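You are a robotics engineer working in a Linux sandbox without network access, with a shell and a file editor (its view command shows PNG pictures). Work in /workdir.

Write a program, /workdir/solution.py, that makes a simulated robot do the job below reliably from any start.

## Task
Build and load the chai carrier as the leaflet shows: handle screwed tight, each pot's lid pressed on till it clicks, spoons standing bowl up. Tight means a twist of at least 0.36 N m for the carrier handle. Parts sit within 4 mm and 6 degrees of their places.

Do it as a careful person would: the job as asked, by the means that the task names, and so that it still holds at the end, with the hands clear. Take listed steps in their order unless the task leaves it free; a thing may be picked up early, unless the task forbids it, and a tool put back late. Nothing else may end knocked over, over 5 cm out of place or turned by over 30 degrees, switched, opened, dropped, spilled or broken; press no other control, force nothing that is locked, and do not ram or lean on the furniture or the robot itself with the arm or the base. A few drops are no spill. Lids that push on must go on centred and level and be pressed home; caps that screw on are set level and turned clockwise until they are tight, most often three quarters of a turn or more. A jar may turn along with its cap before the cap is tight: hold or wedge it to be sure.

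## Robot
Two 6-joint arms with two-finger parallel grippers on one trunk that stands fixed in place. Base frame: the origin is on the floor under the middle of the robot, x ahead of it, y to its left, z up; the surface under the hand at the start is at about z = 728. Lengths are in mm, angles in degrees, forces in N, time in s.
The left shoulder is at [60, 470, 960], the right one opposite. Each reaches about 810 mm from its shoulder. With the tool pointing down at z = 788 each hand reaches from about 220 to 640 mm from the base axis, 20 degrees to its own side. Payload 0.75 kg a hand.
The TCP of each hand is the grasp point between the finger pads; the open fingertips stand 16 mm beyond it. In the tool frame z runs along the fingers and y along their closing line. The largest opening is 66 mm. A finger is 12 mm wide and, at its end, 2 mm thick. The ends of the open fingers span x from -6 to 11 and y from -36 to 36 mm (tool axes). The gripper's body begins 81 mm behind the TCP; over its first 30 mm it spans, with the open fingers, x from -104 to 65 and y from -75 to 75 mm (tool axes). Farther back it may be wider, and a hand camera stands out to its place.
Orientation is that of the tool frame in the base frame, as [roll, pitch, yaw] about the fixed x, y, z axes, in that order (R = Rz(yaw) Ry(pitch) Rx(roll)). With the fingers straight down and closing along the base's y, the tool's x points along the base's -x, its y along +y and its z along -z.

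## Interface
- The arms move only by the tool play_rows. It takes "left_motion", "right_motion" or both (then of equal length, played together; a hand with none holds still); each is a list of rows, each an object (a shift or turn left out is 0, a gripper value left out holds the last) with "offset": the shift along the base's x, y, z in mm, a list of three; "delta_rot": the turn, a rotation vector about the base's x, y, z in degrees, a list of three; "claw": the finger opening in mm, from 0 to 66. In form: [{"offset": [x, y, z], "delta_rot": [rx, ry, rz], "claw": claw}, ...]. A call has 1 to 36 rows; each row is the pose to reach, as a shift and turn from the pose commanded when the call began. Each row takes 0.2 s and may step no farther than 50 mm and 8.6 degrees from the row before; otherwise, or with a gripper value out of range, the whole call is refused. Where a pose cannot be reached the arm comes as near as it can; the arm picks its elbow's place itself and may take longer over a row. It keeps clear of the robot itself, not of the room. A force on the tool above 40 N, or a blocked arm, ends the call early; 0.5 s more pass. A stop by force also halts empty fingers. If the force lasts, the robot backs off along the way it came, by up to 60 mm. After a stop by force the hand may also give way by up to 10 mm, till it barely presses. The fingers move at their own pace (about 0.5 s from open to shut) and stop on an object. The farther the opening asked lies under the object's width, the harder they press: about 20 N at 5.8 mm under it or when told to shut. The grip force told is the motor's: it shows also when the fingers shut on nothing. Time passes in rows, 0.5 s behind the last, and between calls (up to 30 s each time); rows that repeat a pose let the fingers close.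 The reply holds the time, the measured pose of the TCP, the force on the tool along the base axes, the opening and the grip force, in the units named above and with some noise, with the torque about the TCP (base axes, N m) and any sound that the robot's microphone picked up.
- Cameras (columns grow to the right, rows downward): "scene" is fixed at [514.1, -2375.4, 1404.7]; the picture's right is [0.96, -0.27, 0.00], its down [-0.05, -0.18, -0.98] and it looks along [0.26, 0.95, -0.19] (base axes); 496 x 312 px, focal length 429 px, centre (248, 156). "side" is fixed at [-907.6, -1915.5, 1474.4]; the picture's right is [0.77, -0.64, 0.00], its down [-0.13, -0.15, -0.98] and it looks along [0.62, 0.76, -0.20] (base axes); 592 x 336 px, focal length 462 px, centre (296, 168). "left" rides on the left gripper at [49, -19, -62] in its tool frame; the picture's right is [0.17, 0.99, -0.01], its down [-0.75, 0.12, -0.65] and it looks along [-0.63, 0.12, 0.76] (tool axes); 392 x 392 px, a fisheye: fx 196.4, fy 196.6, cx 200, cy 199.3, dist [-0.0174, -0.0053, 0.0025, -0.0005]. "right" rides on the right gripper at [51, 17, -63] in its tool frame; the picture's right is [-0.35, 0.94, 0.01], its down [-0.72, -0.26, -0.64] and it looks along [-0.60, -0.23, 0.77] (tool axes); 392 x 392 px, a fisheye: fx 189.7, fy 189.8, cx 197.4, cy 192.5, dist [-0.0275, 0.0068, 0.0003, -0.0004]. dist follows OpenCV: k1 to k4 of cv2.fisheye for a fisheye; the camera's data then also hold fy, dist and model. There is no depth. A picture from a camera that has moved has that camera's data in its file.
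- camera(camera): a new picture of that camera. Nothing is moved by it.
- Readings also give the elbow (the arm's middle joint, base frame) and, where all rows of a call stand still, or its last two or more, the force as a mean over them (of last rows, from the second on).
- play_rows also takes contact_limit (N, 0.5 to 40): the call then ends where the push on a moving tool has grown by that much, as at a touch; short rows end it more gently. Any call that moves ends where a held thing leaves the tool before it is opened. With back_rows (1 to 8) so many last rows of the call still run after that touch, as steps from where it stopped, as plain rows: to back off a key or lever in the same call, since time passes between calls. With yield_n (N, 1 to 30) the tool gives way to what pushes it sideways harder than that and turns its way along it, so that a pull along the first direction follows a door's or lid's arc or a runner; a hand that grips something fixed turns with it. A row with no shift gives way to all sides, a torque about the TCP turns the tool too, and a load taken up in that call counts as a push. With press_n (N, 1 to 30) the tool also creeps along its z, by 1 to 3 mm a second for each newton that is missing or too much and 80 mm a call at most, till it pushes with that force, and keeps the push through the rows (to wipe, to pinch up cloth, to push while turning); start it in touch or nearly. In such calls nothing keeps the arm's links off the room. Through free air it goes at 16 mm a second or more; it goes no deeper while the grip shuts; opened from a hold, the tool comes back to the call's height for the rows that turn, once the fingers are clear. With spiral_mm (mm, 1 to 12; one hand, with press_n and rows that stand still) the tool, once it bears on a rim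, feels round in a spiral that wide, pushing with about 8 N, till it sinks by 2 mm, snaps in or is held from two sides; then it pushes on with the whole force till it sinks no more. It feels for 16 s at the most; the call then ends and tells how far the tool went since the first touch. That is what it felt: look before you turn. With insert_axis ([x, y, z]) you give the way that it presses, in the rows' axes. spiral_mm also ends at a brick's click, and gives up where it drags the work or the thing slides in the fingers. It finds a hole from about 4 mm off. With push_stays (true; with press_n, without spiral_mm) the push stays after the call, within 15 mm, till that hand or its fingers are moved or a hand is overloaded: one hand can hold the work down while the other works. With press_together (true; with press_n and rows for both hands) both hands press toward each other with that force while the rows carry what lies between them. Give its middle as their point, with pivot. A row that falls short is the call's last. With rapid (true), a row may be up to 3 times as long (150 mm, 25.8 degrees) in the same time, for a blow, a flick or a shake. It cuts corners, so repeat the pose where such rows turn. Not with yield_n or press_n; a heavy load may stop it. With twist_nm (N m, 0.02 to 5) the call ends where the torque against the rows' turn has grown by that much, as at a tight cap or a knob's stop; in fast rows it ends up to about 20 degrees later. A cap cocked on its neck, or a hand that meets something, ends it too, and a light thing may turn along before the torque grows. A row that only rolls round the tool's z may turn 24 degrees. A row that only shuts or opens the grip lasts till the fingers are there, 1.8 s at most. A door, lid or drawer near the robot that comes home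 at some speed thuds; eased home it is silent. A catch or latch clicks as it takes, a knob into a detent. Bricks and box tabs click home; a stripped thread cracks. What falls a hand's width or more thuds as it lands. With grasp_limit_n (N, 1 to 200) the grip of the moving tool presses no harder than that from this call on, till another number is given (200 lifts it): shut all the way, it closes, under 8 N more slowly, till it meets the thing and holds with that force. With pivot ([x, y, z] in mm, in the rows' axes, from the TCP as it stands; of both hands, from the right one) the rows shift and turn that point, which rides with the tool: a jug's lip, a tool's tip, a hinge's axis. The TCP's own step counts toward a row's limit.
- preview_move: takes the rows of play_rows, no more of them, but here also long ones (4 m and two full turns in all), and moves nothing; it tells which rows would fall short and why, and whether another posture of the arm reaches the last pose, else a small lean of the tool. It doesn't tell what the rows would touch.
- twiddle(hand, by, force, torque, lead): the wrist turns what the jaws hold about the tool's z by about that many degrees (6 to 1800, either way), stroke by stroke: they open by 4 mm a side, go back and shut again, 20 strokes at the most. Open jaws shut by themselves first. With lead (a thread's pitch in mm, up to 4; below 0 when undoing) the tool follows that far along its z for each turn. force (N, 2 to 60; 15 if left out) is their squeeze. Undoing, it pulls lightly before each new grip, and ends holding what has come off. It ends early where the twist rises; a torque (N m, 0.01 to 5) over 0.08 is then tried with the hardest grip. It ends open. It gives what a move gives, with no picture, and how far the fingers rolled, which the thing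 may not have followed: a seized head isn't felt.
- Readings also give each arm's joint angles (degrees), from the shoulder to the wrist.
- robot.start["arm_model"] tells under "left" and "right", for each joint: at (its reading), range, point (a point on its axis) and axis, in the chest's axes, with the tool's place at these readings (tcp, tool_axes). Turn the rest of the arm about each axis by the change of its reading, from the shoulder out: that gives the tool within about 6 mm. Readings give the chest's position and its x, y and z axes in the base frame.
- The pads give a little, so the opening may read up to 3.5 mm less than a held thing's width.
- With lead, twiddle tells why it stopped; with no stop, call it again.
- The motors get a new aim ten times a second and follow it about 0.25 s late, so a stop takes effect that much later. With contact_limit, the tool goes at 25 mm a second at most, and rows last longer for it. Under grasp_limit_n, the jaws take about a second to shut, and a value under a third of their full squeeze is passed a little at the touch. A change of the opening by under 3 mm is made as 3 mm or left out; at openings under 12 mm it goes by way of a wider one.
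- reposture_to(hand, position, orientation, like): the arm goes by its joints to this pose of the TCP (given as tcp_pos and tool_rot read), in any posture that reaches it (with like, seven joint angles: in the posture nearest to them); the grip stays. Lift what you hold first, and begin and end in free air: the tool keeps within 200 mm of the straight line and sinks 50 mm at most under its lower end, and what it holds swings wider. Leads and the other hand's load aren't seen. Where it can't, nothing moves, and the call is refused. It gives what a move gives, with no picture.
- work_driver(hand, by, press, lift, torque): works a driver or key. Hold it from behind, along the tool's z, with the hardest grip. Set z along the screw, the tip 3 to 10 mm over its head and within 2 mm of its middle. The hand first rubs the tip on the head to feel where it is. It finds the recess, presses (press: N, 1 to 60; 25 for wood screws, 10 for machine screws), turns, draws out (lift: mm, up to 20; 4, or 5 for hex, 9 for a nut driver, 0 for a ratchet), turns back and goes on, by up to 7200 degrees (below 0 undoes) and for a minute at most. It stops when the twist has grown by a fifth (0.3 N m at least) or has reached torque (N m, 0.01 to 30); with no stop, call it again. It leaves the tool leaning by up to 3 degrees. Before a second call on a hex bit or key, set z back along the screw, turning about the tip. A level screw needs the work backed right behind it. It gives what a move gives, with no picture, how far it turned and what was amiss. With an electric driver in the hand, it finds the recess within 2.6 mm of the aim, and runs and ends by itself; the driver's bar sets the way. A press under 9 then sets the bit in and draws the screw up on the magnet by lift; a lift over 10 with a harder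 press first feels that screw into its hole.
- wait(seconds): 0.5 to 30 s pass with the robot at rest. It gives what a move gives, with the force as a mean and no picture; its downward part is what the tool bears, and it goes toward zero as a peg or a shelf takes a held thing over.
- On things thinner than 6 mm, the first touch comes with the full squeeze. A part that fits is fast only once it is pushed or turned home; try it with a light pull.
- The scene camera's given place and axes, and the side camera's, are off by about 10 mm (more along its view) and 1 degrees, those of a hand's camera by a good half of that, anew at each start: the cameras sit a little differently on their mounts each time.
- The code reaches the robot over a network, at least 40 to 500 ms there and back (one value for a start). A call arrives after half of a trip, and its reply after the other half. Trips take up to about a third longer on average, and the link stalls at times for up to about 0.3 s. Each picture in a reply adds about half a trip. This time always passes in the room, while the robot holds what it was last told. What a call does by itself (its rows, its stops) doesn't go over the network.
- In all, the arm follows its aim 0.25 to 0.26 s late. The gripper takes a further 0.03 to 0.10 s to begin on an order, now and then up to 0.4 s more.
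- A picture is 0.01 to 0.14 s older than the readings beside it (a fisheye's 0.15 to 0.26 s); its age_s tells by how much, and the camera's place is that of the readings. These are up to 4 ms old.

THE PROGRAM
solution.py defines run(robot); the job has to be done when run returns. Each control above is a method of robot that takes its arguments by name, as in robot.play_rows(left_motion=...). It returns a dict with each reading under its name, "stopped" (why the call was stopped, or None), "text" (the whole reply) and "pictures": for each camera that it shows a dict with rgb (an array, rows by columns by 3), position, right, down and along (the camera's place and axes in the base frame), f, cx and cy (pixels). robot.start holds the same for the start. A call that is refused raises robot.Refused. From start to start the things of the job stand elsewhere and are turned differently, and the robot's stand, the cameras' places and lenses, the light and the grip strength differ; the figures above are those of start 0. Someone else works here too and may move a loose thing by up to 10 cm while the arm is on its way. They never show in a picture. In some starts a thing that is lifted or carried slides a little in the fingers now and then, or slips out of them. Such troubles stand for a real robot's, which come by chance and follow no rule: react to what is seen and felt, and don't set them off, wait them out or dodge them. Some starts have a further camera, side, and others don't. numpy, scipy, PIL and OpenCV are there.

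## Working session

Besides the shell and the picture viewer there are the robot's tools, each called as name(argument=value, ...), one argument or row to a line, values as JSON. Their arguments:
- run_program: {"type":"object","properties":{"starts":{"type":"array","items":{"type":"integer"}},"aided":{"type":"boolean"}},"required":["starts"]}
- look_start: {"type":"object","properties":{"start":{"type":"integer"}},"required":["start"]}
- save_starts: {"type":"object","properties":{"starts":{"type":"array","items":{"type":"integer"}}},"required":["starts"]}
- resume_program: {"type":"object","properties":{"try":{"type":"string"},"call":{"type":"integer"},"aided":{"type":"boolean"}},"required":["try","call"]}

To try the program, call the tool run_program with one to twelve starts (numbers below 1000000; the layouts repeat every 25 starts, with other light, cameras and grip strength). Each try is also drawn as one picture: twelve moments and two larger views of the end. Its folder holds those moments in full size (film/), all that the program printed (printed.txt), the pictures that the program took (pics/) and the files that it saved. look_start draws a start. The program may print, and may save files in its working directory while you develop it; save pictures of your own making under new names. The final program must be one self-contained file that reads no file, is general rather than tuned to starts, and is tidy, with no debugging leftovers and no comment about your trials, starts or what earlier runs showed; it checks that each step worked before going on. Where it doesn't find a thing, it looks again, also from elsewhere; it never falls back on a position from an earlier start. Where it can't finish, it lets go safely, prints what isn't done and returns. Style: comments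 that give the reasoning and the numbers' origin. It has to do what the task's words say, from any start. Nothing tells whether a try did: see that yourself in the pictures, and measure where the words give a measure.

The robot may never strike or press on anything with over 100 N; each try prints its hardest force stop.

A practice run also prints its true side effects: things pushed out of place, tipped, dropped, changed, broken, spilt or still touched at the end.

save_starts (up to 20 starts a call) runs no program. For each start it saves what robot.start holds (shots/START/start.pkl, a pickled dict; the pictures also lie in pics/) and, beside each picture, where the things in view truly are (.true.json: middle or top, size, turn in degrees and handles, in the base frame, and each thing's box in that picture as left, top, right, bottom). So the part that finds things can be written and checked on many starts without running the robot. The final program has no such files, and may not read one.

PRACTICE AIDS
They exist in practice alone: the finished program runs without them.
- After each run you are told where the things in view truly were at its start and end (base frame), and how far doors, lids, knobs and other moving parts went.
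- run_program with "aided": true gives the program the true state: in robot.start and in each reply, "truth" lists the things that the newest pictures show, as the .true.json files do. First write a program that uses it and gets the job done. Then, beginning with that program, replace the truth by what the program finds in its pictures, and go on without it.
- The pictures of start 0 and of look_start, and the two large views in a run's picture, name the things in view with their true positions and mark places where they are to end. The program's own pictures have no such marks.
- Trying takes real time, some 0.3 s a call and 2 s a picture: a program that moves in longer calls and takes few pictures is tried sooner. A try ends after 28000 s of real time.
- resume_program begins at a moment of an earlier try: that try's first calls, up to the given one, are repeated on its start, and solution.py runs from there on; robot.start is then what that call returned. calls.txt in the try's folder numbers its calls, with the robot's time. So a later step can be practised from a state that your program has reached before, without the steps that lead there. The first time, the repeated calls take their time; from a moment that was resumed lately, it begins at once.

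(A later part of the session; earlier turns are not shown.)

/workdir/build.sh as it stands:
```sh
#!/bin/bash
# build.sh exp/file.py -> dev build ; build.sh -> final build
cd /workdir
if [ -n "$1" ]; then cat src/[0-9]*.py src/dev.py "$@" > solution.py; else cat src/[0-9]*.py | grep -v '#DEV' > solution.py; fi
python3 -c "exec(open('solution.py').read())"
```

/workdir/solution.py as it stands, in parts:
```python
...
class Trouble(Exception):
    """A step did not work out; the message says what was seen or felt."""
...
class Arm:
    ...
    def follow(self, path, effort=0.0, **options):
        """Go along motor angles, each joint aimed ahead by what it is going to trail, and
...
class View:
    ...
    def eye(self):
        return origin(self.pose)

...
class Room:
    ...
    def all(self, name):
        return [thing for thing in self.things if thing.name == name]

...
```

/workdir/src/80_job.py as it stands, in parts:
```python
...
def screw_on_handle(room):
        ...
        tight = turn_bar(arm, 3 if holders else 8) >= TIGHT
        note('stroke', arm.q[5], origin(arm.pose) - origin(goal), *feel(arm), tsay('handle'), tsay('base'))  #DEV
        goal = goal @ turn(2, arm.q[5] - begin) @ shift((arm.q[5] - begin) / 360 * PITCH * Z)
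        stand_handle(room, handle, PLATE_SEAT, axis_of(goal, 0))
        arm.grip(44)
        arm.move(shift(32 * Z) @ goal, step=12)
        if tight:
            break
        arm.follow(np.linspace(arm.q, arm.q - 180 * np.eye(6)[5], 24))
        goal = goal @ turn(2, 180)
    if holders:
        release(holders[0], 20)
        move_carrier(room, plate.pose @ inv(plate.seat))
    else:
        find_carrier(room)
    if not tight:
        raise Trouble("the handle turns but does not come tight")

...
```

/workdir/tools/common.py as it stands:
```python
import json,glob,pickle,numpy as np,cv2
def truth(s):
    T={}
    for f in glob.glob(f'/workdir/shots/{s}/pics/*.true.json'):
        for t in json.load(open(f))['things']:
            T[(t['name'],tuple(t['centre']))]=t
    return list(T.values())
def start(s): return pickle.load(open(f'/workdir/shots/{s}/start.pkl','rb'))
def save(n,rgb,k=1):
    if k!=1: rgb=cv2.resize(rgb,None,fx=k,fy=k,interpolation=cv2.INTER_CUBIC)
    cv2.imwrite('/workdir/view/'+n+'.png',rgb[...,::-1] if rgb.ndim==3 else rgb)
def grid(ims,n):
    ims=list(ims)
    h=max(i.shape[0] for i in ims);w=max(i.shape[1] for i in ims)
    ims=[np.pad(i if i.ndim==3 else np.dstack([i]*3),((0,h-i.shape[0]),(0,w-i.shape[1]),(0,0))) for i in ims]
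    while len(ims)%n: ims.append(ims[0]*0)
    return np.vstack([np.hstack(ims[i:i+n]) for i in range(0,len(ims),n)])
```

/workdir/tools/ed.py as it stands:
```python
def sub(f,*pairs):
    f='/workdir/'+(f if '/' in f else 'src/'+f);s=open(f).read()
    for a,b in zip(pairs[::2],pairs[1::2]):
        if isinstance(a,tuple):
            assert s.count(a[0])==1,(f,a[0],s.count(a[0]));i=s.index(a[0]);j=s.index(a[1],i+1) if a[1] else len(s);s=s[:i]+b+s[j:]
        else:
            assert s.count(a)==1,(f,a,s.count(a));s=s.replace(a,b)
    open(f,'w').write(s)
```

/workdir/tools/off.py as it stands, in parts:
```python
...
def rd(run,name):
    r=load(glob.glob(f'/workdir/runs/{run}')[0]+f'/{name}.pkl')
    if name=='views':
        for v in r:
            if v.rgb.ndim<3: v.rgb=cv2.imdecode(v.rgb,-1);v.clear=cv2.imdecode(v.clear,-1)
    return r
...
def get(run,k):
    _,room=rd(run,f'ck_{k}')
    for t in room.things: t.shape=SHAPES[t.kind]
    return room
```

```bash
cd /workdir && cat src/20_arm.py; cat src/dev.py; cat t.sh p.sh
```

```text
# --------------------------------------------------------------------------------------
# The arms.
# --------------------------------------------------------------------------------------
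# Link sizes, read off robot.start["arm_model"]: the upper arm is cranked by 60 in 300.
UPPER_ARM = np.array([60.0, 0.0, 300.0])
FOREARM, HAND = 300.0, 199.7
# The wrist reaches 606 from the shoulder; stopping short keeps the elbow clearly bent.
WRIST_REACH = 598.0
# The model's joint ranges, less a margin where the job can spare it. The wrist always stays
# bent one way, since it has to whirl round to pass through straight.
JOINT_LOW = np.array([-150.0, -60.0, 25.0, -168.0, 9.0, -168.0])
JOINT_HIGH = np.array([150.0, 70.0, 165.0, 168.0, 122.0, 168.0])
JOINT_STIFFNESS = np.array([95, 145, 230, 70, 110, 27])  # N m per radian, from pushes on the table
WIDE_OPEN = 66.0


class Trouble(Exception):
    """A step did not work out; the message says what was seen or felt."""


def forward(shoulder, q):
    """Tool pose for joint angles (..., 6)."""
    q = np.moveaxis(np.asarray(q), -1, 0)
    return (shoulder @ turn(2, q[0]) @ turn(1, q[1]) @ shift(UPPER_ARM) @ turn(1, q[2])
            @ shift(FOREARM * Z) @ turn(2, q[3]) @ turn(1, q[4]) @ turn(2, q[5])
            @ shift(HAND * Z))


def backward(shoulder, pose):
    """Joint angles for tool poses, elbow up, and the wrist's distance from the shoulder."""
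    pose = inv(shoulder) @ pose
    wrist = origin(pose) - HAND * axis_of(pose)
    far, upper = norm(wrist), norm(UPPER_ARM)
    crank = np.arctan2(UPPER_ARM[0], UPPER_ARM[2])
    bend = np.arccos(np.clip((far**2 - upper**2 - FOREARM**2) / (2 * upper * FOREARM), -1, 1))
    rise = np.arctan2(FOREARM * np.sin(bend), upper + FOREARM * np.cos(bend))
    q0 = bearing(wrist)
    q1 = np.degrees(np.arctan2(norm(wrist[..., :2]), wrist[..., 2]) - rise - crank)
    q2 = np.degrees(bend + crank)
    m = turn(1, -q1 - q2) @ turn(2, -q0) @ pose
    q5 = np.degrees(np.arctan2(m[..., 2, 1], -m[..., 2, 0]))
    return np.stack([q0, q1, q2, bearing(axis_of(m)), lean(m), q5], -1), far


def trails(q):
    """Reading minus command of each joint after it has moved down its scale (first row) or
    up it (second row). Measured in free air; the shoulder's share grows as it leans out."""
    out = np.sin(np.radians(q[1]))
    sag = np.array([0, 0.92 + out, 0.42, 0, 0, 0])
    friction = np.array([0.15, 0.92 + 0.52 * out, 0.38, 0.2, 0.26, 0.15])
    return np.array([sag + friction, sag - friction])


class Arm:
    """One arm: turns true poses into rows, and readings into true poses."""

    def __init__(self, robot, side):
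        self.robot, self.side, self.partner = robot, side, None
        self.sign = 1 if side == "left" else -1
        start = robot.start
        self.nominal = shift(np.add(start["arm_model"][side]["point"][1], start["chest position"]))
        # What calibration corrects: the shoulder's place, the joints' zeros, the camera.
        self.shoulder, self.zeros = self.nominal, np.zeros(6)
        self.heard = ""  # the sounds during this arm's moves
        self.read(start)
        self.told_mount = inv(self.reading) @ told_pose(start["pictures"][side])
        self.mount, self.mount_firmness = self.told_mount, np.eye(6)
        self.extra_trail = np.zeros((2, 6))
        self.guess_command()
        self.lens_radius = self.grey = None
        self.held = self.in_hand = self.held_width = None  # the thing in the fingers, its pose and width there
        self.taken_from = self.taken_at = None  # its pose and the hand's when it was taken

    def read(self, reply):
        self.reply = reply
        self.heard += reply.get("heard") or ""
        self.reading = shift(reply[self.side + "_tcp_pos"])
        self.reading[:3, :3] = Rotation.from_euler(
            "xyz", reply[self.side + "_tool_rot"], degrees=True).as_matrix()
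        self.width = reply[self.side + "_gripper_width"]
        # The told joint angles come in tenths of a degree, a millimetre at the hand.
        self.q = backward(self.nominal, self.reading)[0]

    def true_pose(self, q):
        return forward(self.shoulder, q + self.zeros)

    @property
    def pose(self):
        return self.true_pose(self.q)

    def solve(self, pose):
        """Motor angles for true poses, and whether each is within reach."""
        q, far = backward(self.shoulder, pose)
        q = q - self.zeros
        return q, (far < WRIST_REACH) & np.all((q > JOINT_LOW) & (q < JOINT_HIGH), -1)

    def outward(self, point):
        return bearing(point - origin(self.shoulder))

    def play(self, commands, claw=None, **options):
        """Send commanded poses as rows. Tells why the robot stopped early, if it did."""
        poses = [self.command]
        for pose in commands:  # split what exceeds a row's 50 mm or 8.6 degrees
            last, step = poses[-1], untwist(inv(poses[-1]) @ pose)
            parts = int(max(norm(step[:3]) / 48, norm(step[3:]) / 8.2)) + 1
            poses += [between(last, pose, (i + 1) / parts) for i in range(parts)]
        for first in range(1, len(poses), 20):  # 20 rows turn less than half a turn
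            chunk, rows = poses[first:first + 20], []
            for pose in chunk:
                rows.append({"offset": (origin(pose) - origin(self.command)).tolist(),
                             "delta_rot": untwist(pose @ inv(self.command))[3:].tolist()})
                if claw is not None:
                    rows[-1]["claw"] = float(np.clip(claw, 0, WIDE_OPEN))
            self.read(self.robot.play_rows(**{self.side + "_motion": rows}, **options))
            self.command = chunk[-1]
            short = [text for key, text in self.reply.items() if "out of reach" in key]
            for arm in (self, self.partner) if self.reply["stopped"] or short else ():
                arm.guess_command()
            if self.held and self.width < 0.55 * self.held_width:
                raise Trouble(f"the {self.let_go().name} has slipped out of the fingers")
            if self.reply["stopped"] or short:
                return self.reply["stopped"] or short[0]
        return None

    def let_go(self):
        """Count the held thing as standing on its own from now on."""
        thing, self.held = self.held, None
        thing.pose = self.pose @ self.in_hand
        return thing

    def guess_command(self):
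        """Rows count from the commanded pose, which is not told. At the start and after a
        stop of either arm it lies about where the arm stands, less its sag."""
        self.command = forward(self.nominal, self.q - trails(self.q).mean(0))
        self.command_known = False
        self.sense = np.zeros(6)  # the way each joint moved last
        self.effort = 0.0

    def fix_command(self):
        """Make the commanded pose known again by naming it outright."""
        if self.command_known:
            return
        angles = Rotation.from_matrix(self.command[:3, :3]).as_euler("xyz", degrees=True)
        try:
            self.read(self.robot.reposture_to(
                hand=self.side, position=origin(self.command).tolist(), orientation=angles.tolist(),
                like=list(self.reply[self.side + "_joint angles"])))
        except self.robot.Refused:
            return
        self.command_known = not self.reply["stopped"]

    def aim(self):
        return backward(self.nominal, self.command)[0]

    def follow(self, path, effort=0.0, **options):
        """Go along motor angles, each joint aimed ahead by what it is going to trail, and
        by `effort` more. A joint that need not move keeps its aim; nor is it turned back
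        through its whole friction for a trifle."""
        self.fix_command()
        at, aim, aims = self.q.copy(), self.aim() - self.effort, []
        for q in path:
            moves = np.abs(q - at + 0.03 * self.sense) > 0.07
            self.sense[moves] = np.sign(q - at)[moves]
            at[moves] = q[moves]
            aim = np.where(moves, at - np.choose(self.sense > 0, trails(q) + self.extra_trail), aim)
            aims.append(aim + effort)
        self.effort = effort
        # One more row at the end: the arm follows a quarter of a second late.
        return self.play(forward(self.nominal, aims + aims[-1:]), **options)

    def straight(self, goal, start=None, step=25.0):
        """Motor angles along a straight line to a pose, or None where that leaves the reach."""
        path = [self.q if start is None else start]
        begin = self.true_pose(path[0])
        way = untwist(inv(begin) @ goal)
        count = int(max(norm(way[:3]) / step, norm(way[3:]) / min(step / 2, 6))) + 1
        for i in range(count):
            q, ok = self.solve(begin @ twist(way * (i + 1) / count))
            if not ok or np.abs(q - path[-1]).max() > 30:
                return None
            path.append(q)
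        return path[1:]

    def move(self, goal, step=25.0, **options):
        """Straight to a pose, `step` mm to a row."""
        path = self.straight(goal, step=step)
        if path is None:
            raise Trouble(f"the {self.side} arm cannot reach {origin(goal).round()}")
        return self.follow(path, **options)

    def settle(self, goal, within=0.7, tries=5):
        """In free air: repeat a move till the readings say that the hand is there. The
        motors' aims come in steps, so each try lands anew within about 0.6 mm."""
        wanted = self.solve(goal)[0]
        for _ in range(tries):
            miss, asked = origin(self.pose) - origin(goal), wanted - self.q
            if norm(miss[:2]) < within and abs(miss[2]) < within + 1:
                break
            self.move(goal, step=12.0)
            # Friction differs from place to place: allow for most of what was missed here.
            learnt = 0.5 * np.clip(self.q - wanted, -0.4, 0.4) * np.array([asked < -0.1, asked > 0.1])
            self.extra_trail = np.clip(self.extra_trail + learnt, -0.7, 0.7)

    def grip(self, opening, **options):
        self.play([self.command] * 2, claw=opening, **options)
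        return self.width

    def strength(self):
        """How hard the empty fingers can squeeze."""
        opening = self.width
        self.grip(0, grasp_limit_n=200)
        force = self.reply[self.side + "_grip_force"]
        self.grip(opening)
        return force

    def look(self):
        return View(self, self.robot.camera(camera=self.side)["pictures"][self.side])


# ---------------- development only ----------------
import pickle, time, traceback, sys, io
np.set_printoptions(precision=1, suppress=True, linewidth=220)
DEV = {'views': [], 'calls': 0, 'log': [], 'truth': {}, 'clock': 0, 'rec': []}
def _fmt(a): return round(float(a), 2) if isinstance(a, (float, np.floating)) else a
def note(*a): print(f"[{DEV['calls']}/{len(DEV['views'])}]", *map(_fmt, a))
def record(tag, *a): DEV['rec'].append((tag, DEV['calls'], len(DEV['views']), a))
class Spy:
    def __init__(s, robot): s._r = robot; s.start = robot.start; s.Refused = robot.Refused
    def __getattr__(s, name):
        f = getattr(s._r, name)
        def call(**kw):
            r = f(**kw); DEV['calls'] += 1
            DEV.update({k: v for k, v in r.items() if k.endswith(('_tcp_pos', '_grip_force'))})
            if 'truth' in r:
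                for t in r['truth']:
                    old = [o for o in DEV['truth'] if o['name'] == t['name'] and all(norm(np.subtract(o['centre'], n['centre'])) > 9 for n in r['truth'] if n['name'] == t['name'])]
                    d = [round(norm(np.subtract(DEV[a + '_tcp_pos'], t['centre']))) for a in ('left', 'right')]
                    held = any(DEV[a + '_grip_force'] > 5 and k < (130 + 120 * ('slide_carrier' in [f.name for f in traceback.extract_stack()])) for a, k in zip(('left', 'right'), d))
                    if old and not held and not ('spoon' in t['name'] and t['tilt'] < 8 and min(d) < 50) and 'slide_carrier' not in [f.name for f in traceback.extract_stack()] and not DEV.get('quiet') and all(norm(np.subtract(o['centre'], t['centre'])) > 9 for o in DEV['truth'] if o['name'] == t['name']):
                        note('!!MOVED', t['name'], old[0]['centre'], t['centre'], t['tilt'], 'hands', d)
                DEV['truth'] = r['truth']
            DEV['clock'] = r.get('clock', DEV['clock'])
            DEV['log'].append((DEV['calls'], name, kw, {k: v for k, v in r.items() if k not in ('pictures',)}))
            extra = {k: v for k, v in r.items() if not k.startswith(('left_', 'right_', 'chest', 'head', 'left joints', 'right joints')) and k not in ('text', 'truth', 'pictures', 'clock', 'taken', 'stops so far') and v}
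            if extra: note('   robot says', extra)
            return r
        return call
_look = Arm.look
def _devlook(self):
    v = _look(self); v.index = len(DEV['views']); v.truth = DEV['truth']; v.call = DEV['calls']; c = copy.copy(v); c.rgb = cv2.imencode('.png', v.rgb)[1]; c.clear = cv2.imencode('.png', v.clear)[1]; DEV['views'].append(c); return v
Arm.look = _devlook
_follow = Arm.follow
def _devfollow(self, path, **o):
    q0 = self.q.copy(); r = _follow(self, path, **o)
    record('follow', self.side, q0, np.array(path), self.q.copy(), self.aim(), self.sense.copy(), self.command_known, r, getattr(self.held, 'name', None)); return r
Arm.follow = _devfollow
def feel(a): return np.r_[a.reply[a.side + '_wrist_force']], 100 * np.r_[a.reply[a.side + '_torque']], a.width, a.reply[a.side + '_grip_force']
View.__getstate__ = lambda s: {k: v for k, v in s.__dict__.items() if k != 'tone'}
class _P(pickle.Pickler):
    def persistent_id(s, o):
        if isinstance(o, Spy): return 'ROBOT'
        if isinstance(o, type) and globals().get(o.__name__) is o and o.__module__ == Arm.__module__: return o.__name__
def dump(name, obj):
    with open(name, 'wb') as f: _P(f).dump(obj)
def load(name, robot=None):
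    class U(pickle.Unpickler):
        def persistent_load(s, pid): return robot if pid == 'ROBOT' else globals()[pid]
    return U(open(name, 'rb')).load()
RESUME = None
DEV['step'] = 0
def checkpoint(room):
    dump(f'ck_{DEV["step"]}.pkl', (DEV['calls'], room)); note('CHECKPOINT', DEV['step'], 'clock', DEV['clock']); DEV['step'] += 1
    if DEV['step'] > DEV.get('last', 99): raise SystemExit
def resume(robot, room, steps):
    if not RESUME: return room, steps
    DEV['calls'], room = load(f'/workdir/runs/{RESUME[0]}/ck_{RESUME[1]}.pkl', robot); DEV['step'] = RESUME[1] + 1
    if isinstance(room, tuple): room = room[0]; room.homes = {'rest': room.rest_home, 'base': room.base_home}; room.wanted = dict(STOCK, rest=1); room.in_work = None
    for t in room.things: t.shape = SHAPES[t.kind]
    if len(room.arms) > 1: room.arms[1].partner, room.arms[0].partner = room.arms
    room.facing = getattr(room, 'facing', 0.)
    LAST_STEPS[:] = LAST_STEPS[max(0, DEV['step'] - len(steps)):]
    return room, steps[DEV['step']:]
def rel(name, spot=None):
    "true pose relative to the base"
    b = true('base')
    if not b: return None
    b = b[0]; B = shift([*b['centre'][:2], b['foot_top_z'][0]]) @ turn(2, wrap(b['yaw'] + 90, 180) - 90)
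    r = [(apply(inv(B), t['centre'])[:2], t['foot_top_z'][0] - b['foot_top_z'][0], t['tilt']) for t in true(name) if t['name'].endswith(name)]
    return [x for x in r if spot is None or norm(x[0] - np.array(spot)[:2]) < 30]
def stock_errors(room):
    out = []
    for t in room.things:
        T = [x for x in DEV['truth'] if x['name'].endswith(t.kind) and (t.name == t.kind or t.name.split()[0] in x['name'])]
        e = min([norm((t.middle - x['centre'])[:2]) for x in T], default=0)
        if e > 10: out.append((t.name, t.middle, round(e)))
    return out
def true(name): return [t for t in DEV['truth'] if name in t['name']]
def tsay(name): return [(t['centre'], t['yaw'], t['tilt']) for t in true(name)]
_run = run
def run(robot):
    t0 = time.time(); DEV['truth'] = robot.start.get('truth', {})
    if RESUME: Room.__init__ = lambda *a: None
    try: _run(Spy(robot))
    except SystemExit: pass
    except Exception: print(traceback.format_exc())
    finally:
        dump('views.pkl', DEV['views']); dump('log.pkl', DEV['log']); dump('rec.pkl', DEV['rec'])
        import resource; print('real', round(time.time() - t0), 'MB', resource.getrusage(0).ru_maxrss // 1000, 'cpu', round(time.process_time())); print(' ' * 3000)
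#!/bin/bash
for d in $(ls -dv /workdir/runs/$1*); do echo "== $(basename $d)"; /workdir/p.sh $(basename $d) 130 | grep -e rouble -e TROUBLE -e MOVED -e "Not done" -e built -e "^real" -e Error -e While -e '^ File' -e 'tight route' -e 'robot says' | grep -v "'snap'" | head -${2:-14}; done
#!/bin/bash
d=/workdir/runs/$1; [ -d $d ] || d=$(ls -d /workdir/runs/$1* | head -1)
cat $d/printed.txt | cut -c1-${2:-220} | grep -v -e '^ *$' -e '[~^]\{3\}' | tr -s ' ' | sed 's,array,,g'
```

```bash
cd /workdir && cat src/55_survey.py; grep -n "def spoon_at" -A22 src/*.py
```

```text
# --------------------------------------------------------------------------------------
# Keeping track of the things.
# --------------------------------------------------------------------------------------
# What the job needs, the easiest to tell first, since each rules out its spot for the rest.
STOCK = {"plate": 1, "base": 1, "glass": 6, "block": 1, "green lid": 1, "white lid": 1,
         "green pot": 1, "white pot": 1, "handle": 1, "sleeve": 1, "spoon": 2}
CROSSWISE = np.arange(-135, -45, 1.2)  # the turns of what is laid out along the table
# Spots that each arm looks at on its side: ahead of the plate's rest and to the side of it,
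# the least tilt of the hand, and how far it swings round from its straight way there.
SURVEY = [(170, 70, 25, 0), (300, 200, 25, -35), (350, 250, 30, 0), (320, 280, 25, 35), (300, 370, 20, 0),
          (150, 370, 10, 0), (160, 240, 15, 0), (10, 230, 5, 0), (0, 360, 5, 0)]


def survey(room, swing=0):
    """Pictures of the whole working area."""
    views = []
    for arm, sign in ((room.arms[-1], -1), (room.arms[0], 1)):
        for ahead, aside, tilt, more in SURVEY:
            views += room.look_at(arm, room.on_table([ahead], [aside * sign])[0], swing + more * sign, tilt)
    return views


def region(room, ahead=(-200, 520), aside=(-620, 500)):
    """A grid that covers a part of the table, or all of it."""
    corners = room.on_table(ahead, aside)
    return level_grid(*np.c_[corners.min(0), corners.max(0)][:2])


def map_clutter(room, views):
    """What has no part in the job: two leaflets at the back, and to the right two bowls,
    beyond which stands a tiffin frame some 230 mm tall."""
    def around(kind, ahead, aside, count, yaws=None):
        sides = ConvexHull(room.on_table(ahead, aside)[:, :2]).equations
        found = [Thing(kind, pose) for score, pose in
                 guesses(kind, RESTS[kind][0], views, region(room, ahead, aside), room.table, 30, yaws) if score > 0.15]
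        return [thing for thing in found if np.all(sides @ np.r_[thing.middle[:2], 1] < 0)][:count]

    bowls = around("bowl", (-50, 480), (-720, -340), 2)
    room.things += bowls + around("leaflet", (310, 520), (-250, 250), 1, room.facing + CROSSWISE) \
        + around("leaflet", (180, 600), (-850, -450), 1, room.facing + CROSSWISE)
    beyond = apply(turn(2, room.facing), box((-60, 0, 60), [-130], (0, 60, 120, 180)))
    room.fixtures += [spheres(bowl.middle + beyond, 45) for bowl in bowls]


def take_stock(room, views, grid, ways=1):
    """Search the views for whatever is missing. Gives the names that stay missing."""
    for name, count in room.wanted.items():
        lack = count - len(room.all(name))
        if lack and name == "spoon" and room.all("block"):
            room.things += standing_spoons(room.one("block"), views, room.table, room.resting(), lack)
            lack = (count - len(room.all(name))) * (ways > 1)
        if lack:
            room.things += search(name, views, grid, room.table, room.resting(), ways + (name == "handle"), lack,
                                  room.facing + CROSSWISE if name in ("plate", "base", "block", "rest") else None)
    return [name for name, count in room.wanted.items() if len(room.all(name)) < count]


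def prepare(room):
    """Calibrate the arms and find the things, from other sides too if some are hidden."""
    room.things, room.fixtures = [], [DECK]
    plate, views = calibrate(room)
    room.things.append(Thing("plate", plate))
    lengthwise = room.things + search("base", views, patch(room.centre, 400), room.table, room.things)
    room.facing = np.mean([wrap(bearing(axis_of(thing.pose, 1)), 180) for thing in lengthwise])
    views = survey(room)
    map_clutter(room, views)
    for swing in (35, -35, None):
        missing = take_stock(room, views, region(room))
        note('missing', missing, stock_errors(room))  #DEV
        if not missing or swing is None:
            break
        views += survey(room, swing)
    room.one("base")
    room.ground = ConvexHull(np.vstack([apply(thing.pose, thing.shape.corners)[:, :2]
                                        for thing in room.things if thing.name in STOCK])).equations
    room.floor = room.table


def level(pose, height):
    """The pose set level at a height."""
    return shift([*origin(pose)[:2], height]) @ turn(2, bearing(axis_of(pose, 0)))


def move_carrier(room, pose):
    room.one("base").pose = pose
    for thing in room.things:
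        if thing.seat is not None:
            thing.pose = pose @ thing.seat


def locate_carrier(room, views, spot=0 * Z):
    """Measure the carrier anew, by the ring plate once that is on. Whatever calibration has
    left over is taken up so that the given spot of the carrier comes out right."""
    base, part = room.one("base"), room.top_of_carrier()
    seat = np.eye(4) if part is base else part.seat
    best, screens = None, [thing for thing in room.things if thing is not part]
    for y, x, yaw in zip(*combos((0, -9, 9), (0, -9, 9), (0, -5, 5))):
        guess = level(base.pose, room.table) @ shift([x, y, 0]) @ turn(2, yaw)
        fit = Fit(part.shape.outline, guess @ seat, views, (8, 8, 2, 0.4, 0.4, 3), (8, 6, 4, 3, 2, 2),
                  screens, guess @ shift(spot))
        if best is None or fit.share > best.share + 0.05:
            best = fit
        if best.share > 0.62:
            break
    pose = best.pose @ inv(seat) @ shift(spot)
    note('carrier', best.share, best.count, untwist(inv(level(base.pose, room.table) @ shift(spot)) @ pose))  #DEV
    unmoved = norm(origin(pose) - apply(base.pose, spot)) < 2.5  # a glimpse is enough to tell that
    seen = best.share > 0.52 and best.count > (14 if unmoved and best.share > 0.7 else 35 if best.share > 0.8 else 50)
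    if seen:
        move_carrier(room, level(pose, origin(pose)[2]) @ shift(-spot))
    return seen


def find_carrier(room, arm=None):
    """Look at the carrier, and search round about if it has been moved."""
    base = room.one("base")
    views = look_round(room, base.middle, (0,), arm)
    if views and not locate_carrier(room, views):
        name, rise = ("base", 0) if room.top_of_carrier() is base else ("plate", PLATE_SEAT - PLATE_REST)
        views += look_round(room, base.middle, (-35, 35), arm)
        for found in search(name, views, patch(base.middle, 320), room.table + rise, [], yaws=room.facing + CROSSWISE):
            move_carrier(room, level(found.pose, room.table))


def look_round(room, spot, swings=(-35, 0, 35), arm=None):
    spot = np.r_[spot[:2], room.table + 20]
    return [view for swing in swings for view in room.look_at(arm or room.nearest_arm(spot), spot, swing, 20)]


def find_mouth(room, pot):
    """A toppled pot has the same outline either way round: look at its ends, as far as the arms get."""
    views = [view for arm in room.arms for end in pot.pose @ POT_ENDS for view in room.look_at(
        arm, pot.middle, np.clip(wrap(bearing(-axis_of(end)) - arm.outward(pot.middle)), -60, 60), 30, 150)]
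    found = refit(pot, views, room.resting())
    if found.merit > 1:
        pot.pose = found.pose
    top, bottom = (hollow(end, views) for end in pot.pose @ POT_ENDS)
    note('MOUTH', len(views), found.merit, top, bottom, axis_of(pot.pose))  #DEV
    if bottom > top:
        pot.pose = pot.pose @ POT_ENDS[1] @ inv(POT_ENDS[0])


def look_again(room, everywhere):
    """After trouble: find anew the thing that was being handled, near its last spot or else
    anywhere, standing or lying. Till then the hands keep above all that may have moved."""
    def review(things, grid, least):
        merits = {}
        for thing in things:
            near = [view for view in best_views(thing, views) if norm(view.eye - thing.middle) < 450]
            found = refit_widely(thing, near, room.resting())
            if found.in_view > 0.4 or found.merit > 1 or thing is room.in_work:  # what is out of sight is not missed
                thing.pose, merits[thing] = found.pose, found.merit
        sure = [thing for thing in room.things if merits.get(thing, least) >= least]
        room.things = list(sure)
        take_stock(room, views, grid, 2)
        for thing, merit in merits.items():  # a faint sight of it counts unless a clearer one turns up
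            like = room.all(thing.name)
            if 1 < merit < least and not any(other.takes_up(thing.middle, 15) for other in like):
                weaker = [other for other in like if other not in [*sure, *merits] and other.merit < merit + 0.1]
                if len(like) < room.wanted[thing.name]:
                    room.things.append(thing)
                elif weaker:
                    room.things[room.things.index(weaker[-1])] = thing

    thing, views = room.in_work, []
    loose = [other for other in room.resting() if other.name in room.wanted and other not in room.carrier()]
    room.floor = room.table + 110
    try:
        find_carrier(room)
        if thing in loose:
            views += look_round(room, thing.middle)
            review(room.all("block") + room.loose("spoon") if thing.kind == "spoon" else [thing],
                   patch(thing.middle, 130 + thing.shape.size), 1.4)
        if everywhere or any(len(room.all(name)) < count for name, count in room.wanted.items()):
            views += survey(room, 25 * (-1)**len(room.failed))
            review([other for other in loose if other in room.things], region(room), 1)
        for pot in [other for other in room.things if other.kind == "pot" and other.toppled]:
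            find_mouth(room, pot)
        note('looked again', stock_errors(room))  #DEV
    finally:
        room.floor = room.table


src/45_find.py:185:def spoon_at(foot, views, screens):
src/45_find.py-186-    """The spoon that stands on a spot, turned any way and leaning a little."""
src/45_find.py-187-    tries = [refit(Thing("spoon", shift(foot) @ turn(2, yaw)), views, screens,
src/45_find.py-188-                   (1.5, 1.5, 0.7, 2.5, 2.5, 20), foot + 15 * Z, (4, 3, 2, 2)) for yaw in range(0, 180, 30)]
src/45_find.py-189-    return max(tries, key=lambda spoon: spoon.merit)
src/45_find.py-190-
src/45_find.py-191-
src/45_find.py-192-def standing_spoons(block, views, table, others, count):
src/45_find.py-193-    """Up to `count` spoons: in the block's holes, or else upright somewhere near it."""
src/45_find.py-194-    grid = patch(origin(block.pose), 130)
src/45_find.py-195-    score = stems(views, grid, table)
src/45_find.py-196-    feet = [*apply(block.pose, BLOCK_HOLES)] + [grid[at] + (table + 6) * Z for at in peaks(score, 3)]
src/45_find.py-197-    found = []
src/45_find.py-198-    for i, foot in enumerate(feet):
src/45_find.py-199-        if not any(norm(foot - other) < 15 for other in feet[:i]) \
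src/45_find.py-200-                and not any(other.takes_up(foot, 12) for other in others if other is not block):
src/45_find.py-201-            spoon = spoon_at(foot, views, others)
src/45_find.py-202-            rank = spoon.merit * score[norm((grid - foot)[..., :2]) < 5].max() + 0.1 * (i < 2)
src/45_find.py-203-            note('spoon', apply(inv(block.pose), foot), spoon.merit, rank)  #DEV
src/45_find.py-204-            found.append((rank, spoon))
src/45_find.py-205-    return [spoon for _, spoon in sorted(found, key=lambda pair: -pair[0]) if spoon.merit > 1][:count]
src/45_find.py-206-
src/45_find.py-207-
```

```bash
cd /workdir && ./p.sh 064_start217 200 | grep -n -B12 -A40 "Trouble" | cut -c1-200 | head -90
```

```text
275-[765/127] hold spoon 0.84 71 [-0.7 0.1 -0.1 0. -1.7 -0.2] 4.2
276-[768/128] hold spoon 0.94 73 [ 0.4 -0. 0. -0. 0.9 0.3] 4.8
277-[768/128] carrier 0.61 233 [-1.4 0.1 1.7 -0.1 -0.1 -0.1]
278-[773/128] over [ 0.5 -0.4 3.8]
279-[774/128] enter None [-0.9 0.9 -6.1] [1.4 0.3 3.7]
280-[776/128] down True [-1.2 -0.1 -0.8] [(([ 0., 57.]), 14.0, 1)]
281-[779/129] carrier 0.62 249 [ 0.6 0.1 1.4 -0.2 -0.2 0.3]
282-[779/129] INSPECT spoon 1.33 1.38 0.56 [ 0.9 -0.5 -1.9] 0.47 [(([ 2., 60.]), 4.0, 4)]
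283-[779/129] spoon shows 1.16
284-[779/129] CHECKPOINT 16 clock 1280.7
285-[779/129] PLAN spoon right True 0.84 15.22 15.0 [-0.2 0. 87.3] [321.4 17.7 731.5]
286-[783/130] seen spoon 0.48 [ 0.6 1.4 0. -1.8 0.7 4.7]
287:Trouble with the near spoon in its hole: the spoon is not where it should be.
288:[783/130] TROUBLE Trouble at insert>fetch>pick>grasp>look_closely
289-[788/131] carrier 0.89 296 [-0.7 -1.1 1.3 0. 0.1 -0.2]
290-[795/134] looked again []
291-[795/134] PLAN spoon right True 1.19 14.17 15.0 [-0.2 0. 87.3] [320.3 18.6 731.3]
292-[798/135] seen spoon 1.52 [-0.3 0.2 -0. -0.1 -0.5 -3.6]
293-[800/135] at [-1.1 -0.3 -1. -0.2 -0.1 -0. ]
294-[801/135] width 4.2 [-2.3 0.2 -0.8 -0.2 -0.1 -0. ]
295-[803/136] hold spoon 0.96 68 [-0.2 0.2 -0.1 0.1 -1. -1.3] 4.4
296-[806/137] hold spoon 0.69 68 [ 0. -0. 0.1 0. -0.1 0.6] 4.4
297-[806/137] carrier 0.85 246 [ 0.8 0.6 0.6 -0. 0.1 0.1]
298-[811/137] over [-0.5 -0.5 3.3]
299-[812/137] enter None [ 0.1 0. -6.5] [1.5 2.7 4.4]
300-[814/137] down True [-0. 0.1 1.1] [(([ 1., -57.]), 14.0, 2)]
301-[817/138] carrier 0.82 238 [ 0.4 -0.4 0.9 -0.1 0.1 0. ]
302-[817/138] INSPECT spoon 0.62 0.68 0.56 [0.3 3. 0.9] 3.42 [(([ 4. , -59.9]), 4.0, 4)]
303-[817/138] spoon shows 0.79
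304-[817/138] CHECKPOINT 17 clock 1349.2
305-[817/138] PUSH right 1.36 -35.29 184.46 -2.9 21.0 60.0 [ 7.8 -83.6 4.8]
306-[822/138] towed [-2.5 0.6 1.1 -0.1 0. -0.1] [([427.0, 21.0, 747.0], -94.0, 0)] [([427.0, 21.0, 831.0], 155.0, 0)]
307-[828/139] carrier 0.88 284 [ 4.3 -1. 1.1 0.1 0. -3.4]
308-[828/139] PUSH right 1.09 -38.41 130.89 0.4 21.0 90.0 [ 22.6 -86.5 3. ]
309-[835/139] towed [ 2.5 1.7 2.3 -0.2 0. -0.2] [([480.0, 26.0, 747.0], -92.0, 0)] [([480.0, 26.0, 831.0], 157.0, 0)]
310-[842/140] carrier 0.89 267 [ 5.3 -0.4 0.5 0.2 -0. 1.4]
311-[842/140] PUSH left 1.21 -28.79 78.77 -1.08 28.0 70.0 [ 20.1 -84.6 4.3]
312-[847/140] towed [ 2.9 -5.9 -1.5 0.3 0. 0.8] [([524.0, 38.0, 747.0], -92.0, 0)] [([524.0, 38.0, 831.0], 157.0, 0)]
313-[851/141] carrier 0.92 294 [-1.4 -2.4 0.4 0.1 -0. 1.3]
314-[851/141] PUSH left 1.12 -14.97 36.12 -1.62 28.0 70.0 [ 18.1 -84.6 4.3]
315-[856/141] towed [ 2.7 -5.3 -1.2 0.1 0.1 0.6] [([542.0, 41.0, 747.0], -93.0, 0)] [([542.0, 41.0, 831.0], 157.0, 0)]
316-[860/142] carrier 0.93 294 [-0.1 -1.5 0.2 0.1 -0. 0.1]
317-[860/142] PLAN rest right True 1.02 8.01 8.0 [ 89. -22.8 19.3] [361.3 32.6 716. ]
318-[864/143] seen rest 2.07 [ 0.5 0.1 0.3 -0. 0. 0. ]
319-[867/143] at [-0.8 0. -0.4 -0. -0.1 -0.3]
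320-[868/143] width 10.8 [-0.9 0. -0.3 0. -0.1 0. ]
321-[870/144] hold rest 0.78 103 [ 0. 0.1 -0.6 0.2 -0.4 0.3] 10.8
322-[873/145] hold rest 0.83 103 [-0.3 -0. 0.7 0.2 -1.7 0.1] 10.8
323-[875/145] put [-0.8 1.7 0.4]
324-[878/146] seen rest 1.95 [-1.7 1.9 0.2 0. -0. 0.2]
325-[878/146] CHECKPOINT 18 clock 1472.8
326-[886/149] carrier 0.84 263 [ 0.9 0.2 0.1 0. -0.1 -0.2]
327-[886/149] carrier 0.91 282 [-0.1 -0.6 0. 0.2 -0.1 -0.1]
328-[886/149] carrier 0.91 283 [ 0. -0. 0.4 0.2 -0. 0. ]
```

```bash
cd /workdir && ./p.sh 064_start215 200 | grep -n -B14 -A14 "Trouble" | cut -c1-220 | head -60
```

```text
68-[248/68] PLAN plate left True 0.92 14.0 14.0 [-131.9 -0. 3.7] [395.2 -52. 764.1]
69-[254/69] seen plate 1.96 [ 0.3 0.5 -0.7 -0. 0. -0. ]
70-[256/69] at [-0.3 0.8 0.6 0.1 -0.3 -0. ]
71-[257/69] width 27.0 [1.6 0.4 0.6 0.1 0.3 0.1]
72-[260/70] bar 1.96 [ 0.5 1. 45. ] -143.16 [([395.0, -50.0, 841.0], -143.0, 0)]
73-[275/70] stroke 157.78 [ 0.4 -0.8 -2.1] [0.2 0.2 3.9] [-31. 14. -8.] 17.3 32.7 [([395.0, -51.0, 840.0], 74.0, 0)] [([395.0, -51.0, 751.0], -82.0, 0)]
74-[295/70] stroke 159.99 [-0.3 -2. -6.8] [-2.9 -3.3 0.6] [ -7. 23. -11.] 16.4 32.8 [([395.0, -51.0, 840.0], -107.0, 0)] [([395.0, -51.0, 751.0], -82.0, 0)]
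75-[315/70] stroke 159.75 [-0.4 -1.8 -6.6] [2.9 2.8 3.2] [-31. 16. -7.] 16.4 33.0 [([395.0, -51.0, 839.0], 73.0, 0)] [([395.0, -51.0, 751.0], -82.0, 0)]
76-[337/70] stroke 159.81 [ 0.3 -1.5 -3.7] [ -9. -12.6 0.8] [ 21. -22. -5.] 16.9 32.4 [([395.0, -51.0, 839.0], -106.0, 0)] [([395.0, -51.0, 751.0], -82.0, 0)]
77-[357/70] stroke 159.83 [-0.2 -0.9 -3.4] [ 9.6 10.4 10.4] [-20. 25. -8.] 17.0 33.4 [([395.0, -51.0, 838.0], 74.0, 0)] [([395.0, -51.0, 751.0], -82.0, 0)]
78-[377/70] stroke 155.61 [ 0.2 -0.8 -2.6] [-6.2 -6.8 2.2] [ 3. 8. -11.] 17.2 33.0 [([395.0, -51.0, 837.0], -101.0, 0)] [([395.0, -51.0, 751.0], -82.0, 0)]
79-[399/70] stroke 159.75 [ 1.2 -0.9 0.2] [-10.2 -12. -8.5] [ 19. -42. -3.] 18.9 33.4 [([396.0, -50.0, 837.0], 74.0, 0)] [([396.0, -50.0, 752.0], -82.0, 0)]
80-[421/70] stroke 160.05 [ 0.1 -2.1 -2.1] [ 6.4 8.2 -0.9] [ 22. -19. -8.] 17.4 32.8 [([395.0, -52.0, 836.0], -106.0, 0)] [([395.0, -52.0, 751.0], -82.0, 0)]
81-[424/70] robot says {'stopped': 'stopped in row 8 (left hand): the force on the tool passed its limit at 40 N (the readings are from after the stop); the commanded pose is now the measured one', 's
82:Trouble with the handle screwed on tight: the fingers missed the handle's bar.
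83:[430/70] TROUBLE Trouble at screw_on_handle
84-[440/71] carrier 1.0 274 [-0.2 -0.8 1.2 0. 0.1 0.3]
85-[440/71] looked again []
86-[440/71] PLAN plate left True 2.88 14.0 14.0 [-131.9 70. 3.7] [394.4 -51.8 764. ]
87-[445/72] seen plate 1.8 [ 0.6 0.3 -0.1 -0. 0. -0.1]
88-[447/72] at [ 0.4 -0. -1.6 -0. -0. 0. ]
89-[448/72] width 7.3 [ 0.7 0. -1.6 0.1 0.1 0. ]
90-[451/73] bar 1.89 [-1. 0.8 40.7] 170.83 [([394.0, -49.0, 836.0], -9.0, 0)]
91-[463/73] twist 7.94 [-3.2 -5.3 8.4] [ 13. -18. 20.] 17.0 31.2 [([394.0, -49.0, 836.0], -134.0, 0)] [([394.0, -49.0, 751.0], -82.0, 0)]
92-[464/73] twist 10.56 [ 3.7 4.6 12. ] [-30. 21. 18.] 17.0 31.4 [([394.0, -49.0, 836.0], -136.0, 0)] [([394.0, -49.0, 751.0], -82.0, 0)]
93-[465/73] twist 26.3 [ -7.5 -10.2 5.2] [ 20. -16. 25.] 17.0 31.5 [([394.0, -49.0, 836.0], -151.0, 0)] [([394.0, -49.0, 751.0], -82.0, 0)]
94-[466/73] twist 28.82 [ -7.1 -11.5 4.9] [ 28. -10. 27.] 17.0 32.1 [([394.0, -49.0, 836.0], -154.0, 0)] [([394.0, -49.0, 751.0], -82.0, 0)]
95-[467/73] twist 31.13 [ -7.5 -11.8 5.3] [28. -6. 28.] 17.0 31.5 [([394.0, -49.0, 836.0], -156.0, 0)] [([394.0, -49.0, 751.0], -82.0, 0)]
96-[468/73] twist 33.52 [ 7.8 9.2 11.9] [-14. 32. 35.] 17.1 31.1 [([394.0, -49.0, 836.0], -157.0, 0)] [([394.0, -49.0, 751.0], -82.0, 0)]
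97-[469/73] twist 35.45 [-10. -14.8 4.1] [ 33. -12. 45.] 17.0 31.3 [([394.0, -49.0, 836.0], -159.0, 0)] [([394.0, -49.0, 751.0], -82.0, 0)]
--
199-[681/105] carrier 0.84 286 [ 0.6 0.1 1.2 -0.2 -0.2 -0.2]
200-[681/105] INSPECT white pot 2.2 2.04 0.7 [-0.7 -1.5 -0. ] 2.92 [(([128.5, 37.5]), 5.0, 0)]
201-[681/105] CHECKPOINT 12 clock 1201.5
202-[681/105] PLAN green pot left False 5.77 21.04 21.0 [ 1.6 -0.3 62.8] [347.3 187.2 721.8]
203-[686/106] seen green pot 2.41 [ 1. -0.2 -0.7 -0. -0. -0.1]
204-[689/106] at [-1.1 0.4 -1.3 0.2 0.3 -0.1]
205-[690/106] width 47.1 [-1.6 0.3 -1.1 0.1 0.2 -0.1]
206-[692/107] hold green pot 0.8 91 [-1.1 0.7 0.5 -0. -0. 0. ] 47.1
207-[695/108] hold green pot 0.86 91 [ 0.2 -0.3 -0.4 0. -0. -0. ] 47.1
208-[697/108] put [ 0.4 -0.6 -0.3]
209-[700/109] seen green pot 2.27 [ 1.5 -0.1 0. -0. 0. -0. ]
210-[700/109] PLAN green pot right True 2.72 41.98 42.0 [-0.5 -0.1 63.2] [ 371.1 -184.1 726.9]
211-[705/109] !!MOVED green fennel pot [346.0, 189.0, 758.0] [366.0, 247.0, 758.0] 0 hands [305, 107]
212-[706/110] seen green pot 0.67 [-0.2 7.5 0.5 0. -0. -0. ]
213:Trouble with the green pot in its hole: the green pot is not where it should be.
214:[706/110] TROUBLE Trouble at insert>fetch>pick>grasp>look_closely
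215-[712/111] carrier 0.9 284 [ 0.4 -0.3 0.8 0.1 0.1 0.1]
216-[719/114] looked again []
217-[719/114] PLAN green pot left False 5.08 7.0 7.0 [ 2.1 -1.8 61.7] [319.3 151.3 721.8]
218-[722/115] seen green pot 2.55 [ 0.1 -0. 0.2 -0. 0. -0. ]
219-[726/115] at [-0.6 0.1 0.6 0.2 0.1 -0.1]
220-[727/115] width 48.6 [-0.3 0.2 1.1 0.2 0.1 -0.1]
221-[729/116] hold green pot 0.85 95 [-1.3 0.4 0.2 -0.3 0.8 -0. ] 48.6
222-[731/117] hold green pot 0.91 94 [ 0.9 0.1 -0.5 0.1 -0.9 0. ] 48.6
223-[733/117] put [ 2.9 -2.3 -0.3]
224-[736/118] seen green pot 2.32 [ 2.9 -2.4 0.5 -0. -0. -0. ]
225-[736/118] PLAN green pot right True 2.75 28.0 28.0 [-0.2 1.2 62.9] [ 371. -184.5 726.6]
226-[741/119] seen green pot 1.83 [-1.6 -0.6 -0.3 0. 0. -0. ]
227-[744/119] at [ 0.7 0.1 -0.6 -0.1 0.1 -0.1]
```

```bash
cd /workdir/tools && cat > x.py <<'E'
from off import *
L = rd('064_start215','log')
for c,n,kw,r in L:
    if 255<c<430 and (c%12==0 or c>416):
        print(c,n,list(kw)[:1], len(kw.get('right_motion',[])), r['left_tcp_pos'], r['left_wrist_force'], r['right_tcp_pos'], r['right_wrist_force'], r['right_joint angles'][-1], r['right_gripper_width'], (r.get('stopped') or '')[:30])
E
python3 x.py; ls ../runs/064_start215/; cat ../runs/064_start215/*.json 2>/dev/null | head -c 600
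```

```text
264 play_rows ['right_motion'] 2 [376.4, 81.9, 764.3] [-8.6, 10.4, 2.9] [395.5, -48.3, 900.6] [-13.1, -18.4, 0.1] 14.8 17.6 
276 play_rows ['right_motion'] 2 [376.4, 81.9, 764.2] [-9.1, 9.7, 2.7] [396.0, -47.9, 899.5] [-0.6, -0.9, 1.5] 157.5 44.3 
288 play_rows ['right_motion'] 2 [376.4, 81.8, 764.2] [-8.4, 10.0, 3.0] [396.0, -48.8, 898.5] [0.2, 0.7, 10.5] 72.9 17.1 
300 play_rows ['right_motion'] 5 [376.3, 81.7, 764.2] [-7.9, 7.8, 3.1] [395.3, -47.4, 902.0] [3.9, 4.0, 5.2] -19.9 44.4 
312 play_rows ['right_motion'] 2 [376.3, 81.7, 764.0] [-8.8, 8.0, 2.4] [395.3, -49.9, 894.3] [2.3, 1.8, 7.0] 139.5 16.4 
324 play_rows ['right_motion'] 2 [376.4, 81.7, 764.0] [-8.5, 9.3, 2.9] [395.6, -48.0, 899.3] [-1.0, -1.6, 6.4] -20.4 17.8 
336 play_rows ['right_motion'] 1 [376.5, 81.7, 764.0] [-8.5, 9.4, 2.8] [395.4, -49.4, 896.3] [-5.9, -10.6, 1.5] 160.0 16.9 
348 play_rows ['right_motion'] 2 [376.4, 81.6, 764.0] [-8.0, 8.4, 2.7] [395.1, -48.4, 897.0] [1.7, 0.3, 8.8] 43.0 17.2 
360 play_rows ['right_motion'] 20 [376.4, 81.5, 764.0] [-7.7, 7.8, 3.0] [396.4, -47.2, 935.5] [10.9, 13.6, 0.5] 19.3 44.0 
372 play_rows ['right_motion'] 2 [376.4, 81.5, 764.0] [-7.7, 8.6, 2.7] [395.2, -48.8, 896.8] [-12.1, -14.9, 1.9] 92.0 17.4 
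384 play_rows ['right_motion'] 2 [376.5, 81.5, 764.0] [-6.2, 7.5, 2.9] [395.2, -48.4, 898.0] [-0.3, -0.2, -5.9] -24.7 44.2 
396 play_rows ['right_motion'] 2 [377.3, 81.7, 763.9] [-4.1, 6.9, 1.4] [396.3, -48.8, 898.5] [2.7, 2.7, -2.7] 134.4 18.9 
408 play_rows ['right_motion'] 2 [377.3, 81.7, 763.9] [-5.5, 7.2, 1.4] [396.3, -48.1, 896.1] [15.3, 20.4, 1.2] -20.1 17.5 
417 play_rows ['right_motion'] 2 [376.9, 81.3, 764.0] [-6.6, 6.6, 1.8] [395.4, -50.0, 895.4] [11.4, 14.6, 2.7] 123.3 17.4 
418 play_rows ['right_motion'] 2 [376.9, 81.3, 764.0] [-6.3, 6.5, 3.0] [395.3, -50.1, 895.4] [9.5, 13.6, -0.6] 139.2 17.4 
419 play_rows ['right_motion'] 2 [376.9, 81.3, 764.0] [-6.1, 5.7, 2.1] [395.2, -50.0, 895.3] [7.2, 10.9, -0.1] 155.1 17.4 
420 play_rows ['right_motion'] 1 [376.9, 81.3, 764.0] [-5.3, 6.6, 2.2] [395.1, -50.0, 895.3] [6.5, 9.1, 0.3] 160.2 17.4 
421 play_rows ['right_motion'] 2 [376.9, 81.3, 764.0] [-5.7, 6.5, 2.0] [395.1, -50.0, 895.3] [6.4, 8.2, -0.9] 160.0 17.4 
422 play_rows ['right_motion'] 2 [376.9, 81.3, 764.0] [-5.5, 6.7, 2.4] [395.2, -50.0, 895.6] [6.1, 9.0, -4.3] 159.5 44.4 
423 play_rows ['right_motion'] 4 [376.6, 82.7, 760.8] [-4.3, 4.5, -0.6] [393.2, -46.4, 931.6] [-0.8, -0.7, -6.8] 160.0 44.4 
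424 play_rows ['right_motion'] 20 [376.1, 82.7, 759.4] [0.7, -0.9, -0.8] [392.3, -45.5, 934.1] [-4.8, -8.1, -2.5] 127.9 44.4 stopped in row 8 (left hand): 
425 reposture_to ['hand'] 0 [376.1, 82.7, 759.4] [0.7, -1.4, -0.4] [392.6, -45.4, 934.1] [-0.3, -0.2, -1.1] 128.1 44.4 
426 play_rows ['right_motion'] 20 [375.7, 83.2, 757.9] [2.4, -2.6, -0.2] [393.8, -45.5, 919.0] [7.3, 10.2, 20.8] 29.8 44.6 
427 play_rows ['right_motion'] 11 [375.8, 83.4, 757.9] [1.8, -1.9, 0.3] [393.9, -41.9, 919.9] [-3.2, 0.1, 26.5] -19.8 44.8 
428 play_rows ['right_motion'] 4 [375.8, 83.4, 757.9] [1.4, -1.3, 0.0] [393.5, -42.1, 920.1] [7.0, 12.5, 24.3] -19.8 44.6 
429 play_rows ['right_motion'] 4 [375.8, 83.4, 757.9] [2.3, -2.2, 0.4] [393.7, -42.4, 920.0] [-14.2, -14.4, 15.0] -20.1 44.8 
calls.txt
ck_0.pkl
ck_1.pkl
ck_10.pkl
ck_11.pkl
ck_12.pkl
ck_13.pkl
ck_14.pkl
ck_15.pkl
ck_16.pkl
ck_17.pkl
ck_18.pkl
ck_19.pkl
ck_2.pkl
ck_3.pkl
ck_4.pkl
ck_5.pkl
ck_6.pkl
ck_7.pkl
ck_8.pkl
ck_9.pkl
film
film.png
log.pkl
pics
printed.txt
rec.pkl
solution.py
views.pkl
```

```bash
cd /workdir/tools && cat > e.py <<'E'
from ed import *
sub('80_job.py', '''        arm.follow(np.linspace(arm.q, arm.q - 180 * np.eye(6)[5], 24))
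''', '''        back = arm.q - 180 * np.eye(6)[5]
        if all(arm.follow(np.linspace(arm.q, back, 24)) for _ in range(2)):
            raise Trouble("the hand is stopped as it turns back for the next stroke")
''')
E
python3 e.py; cd ..; cat exp/full.py; ./build.sh exp/full.py; grep -c . solution.py
```

```text
2336
```

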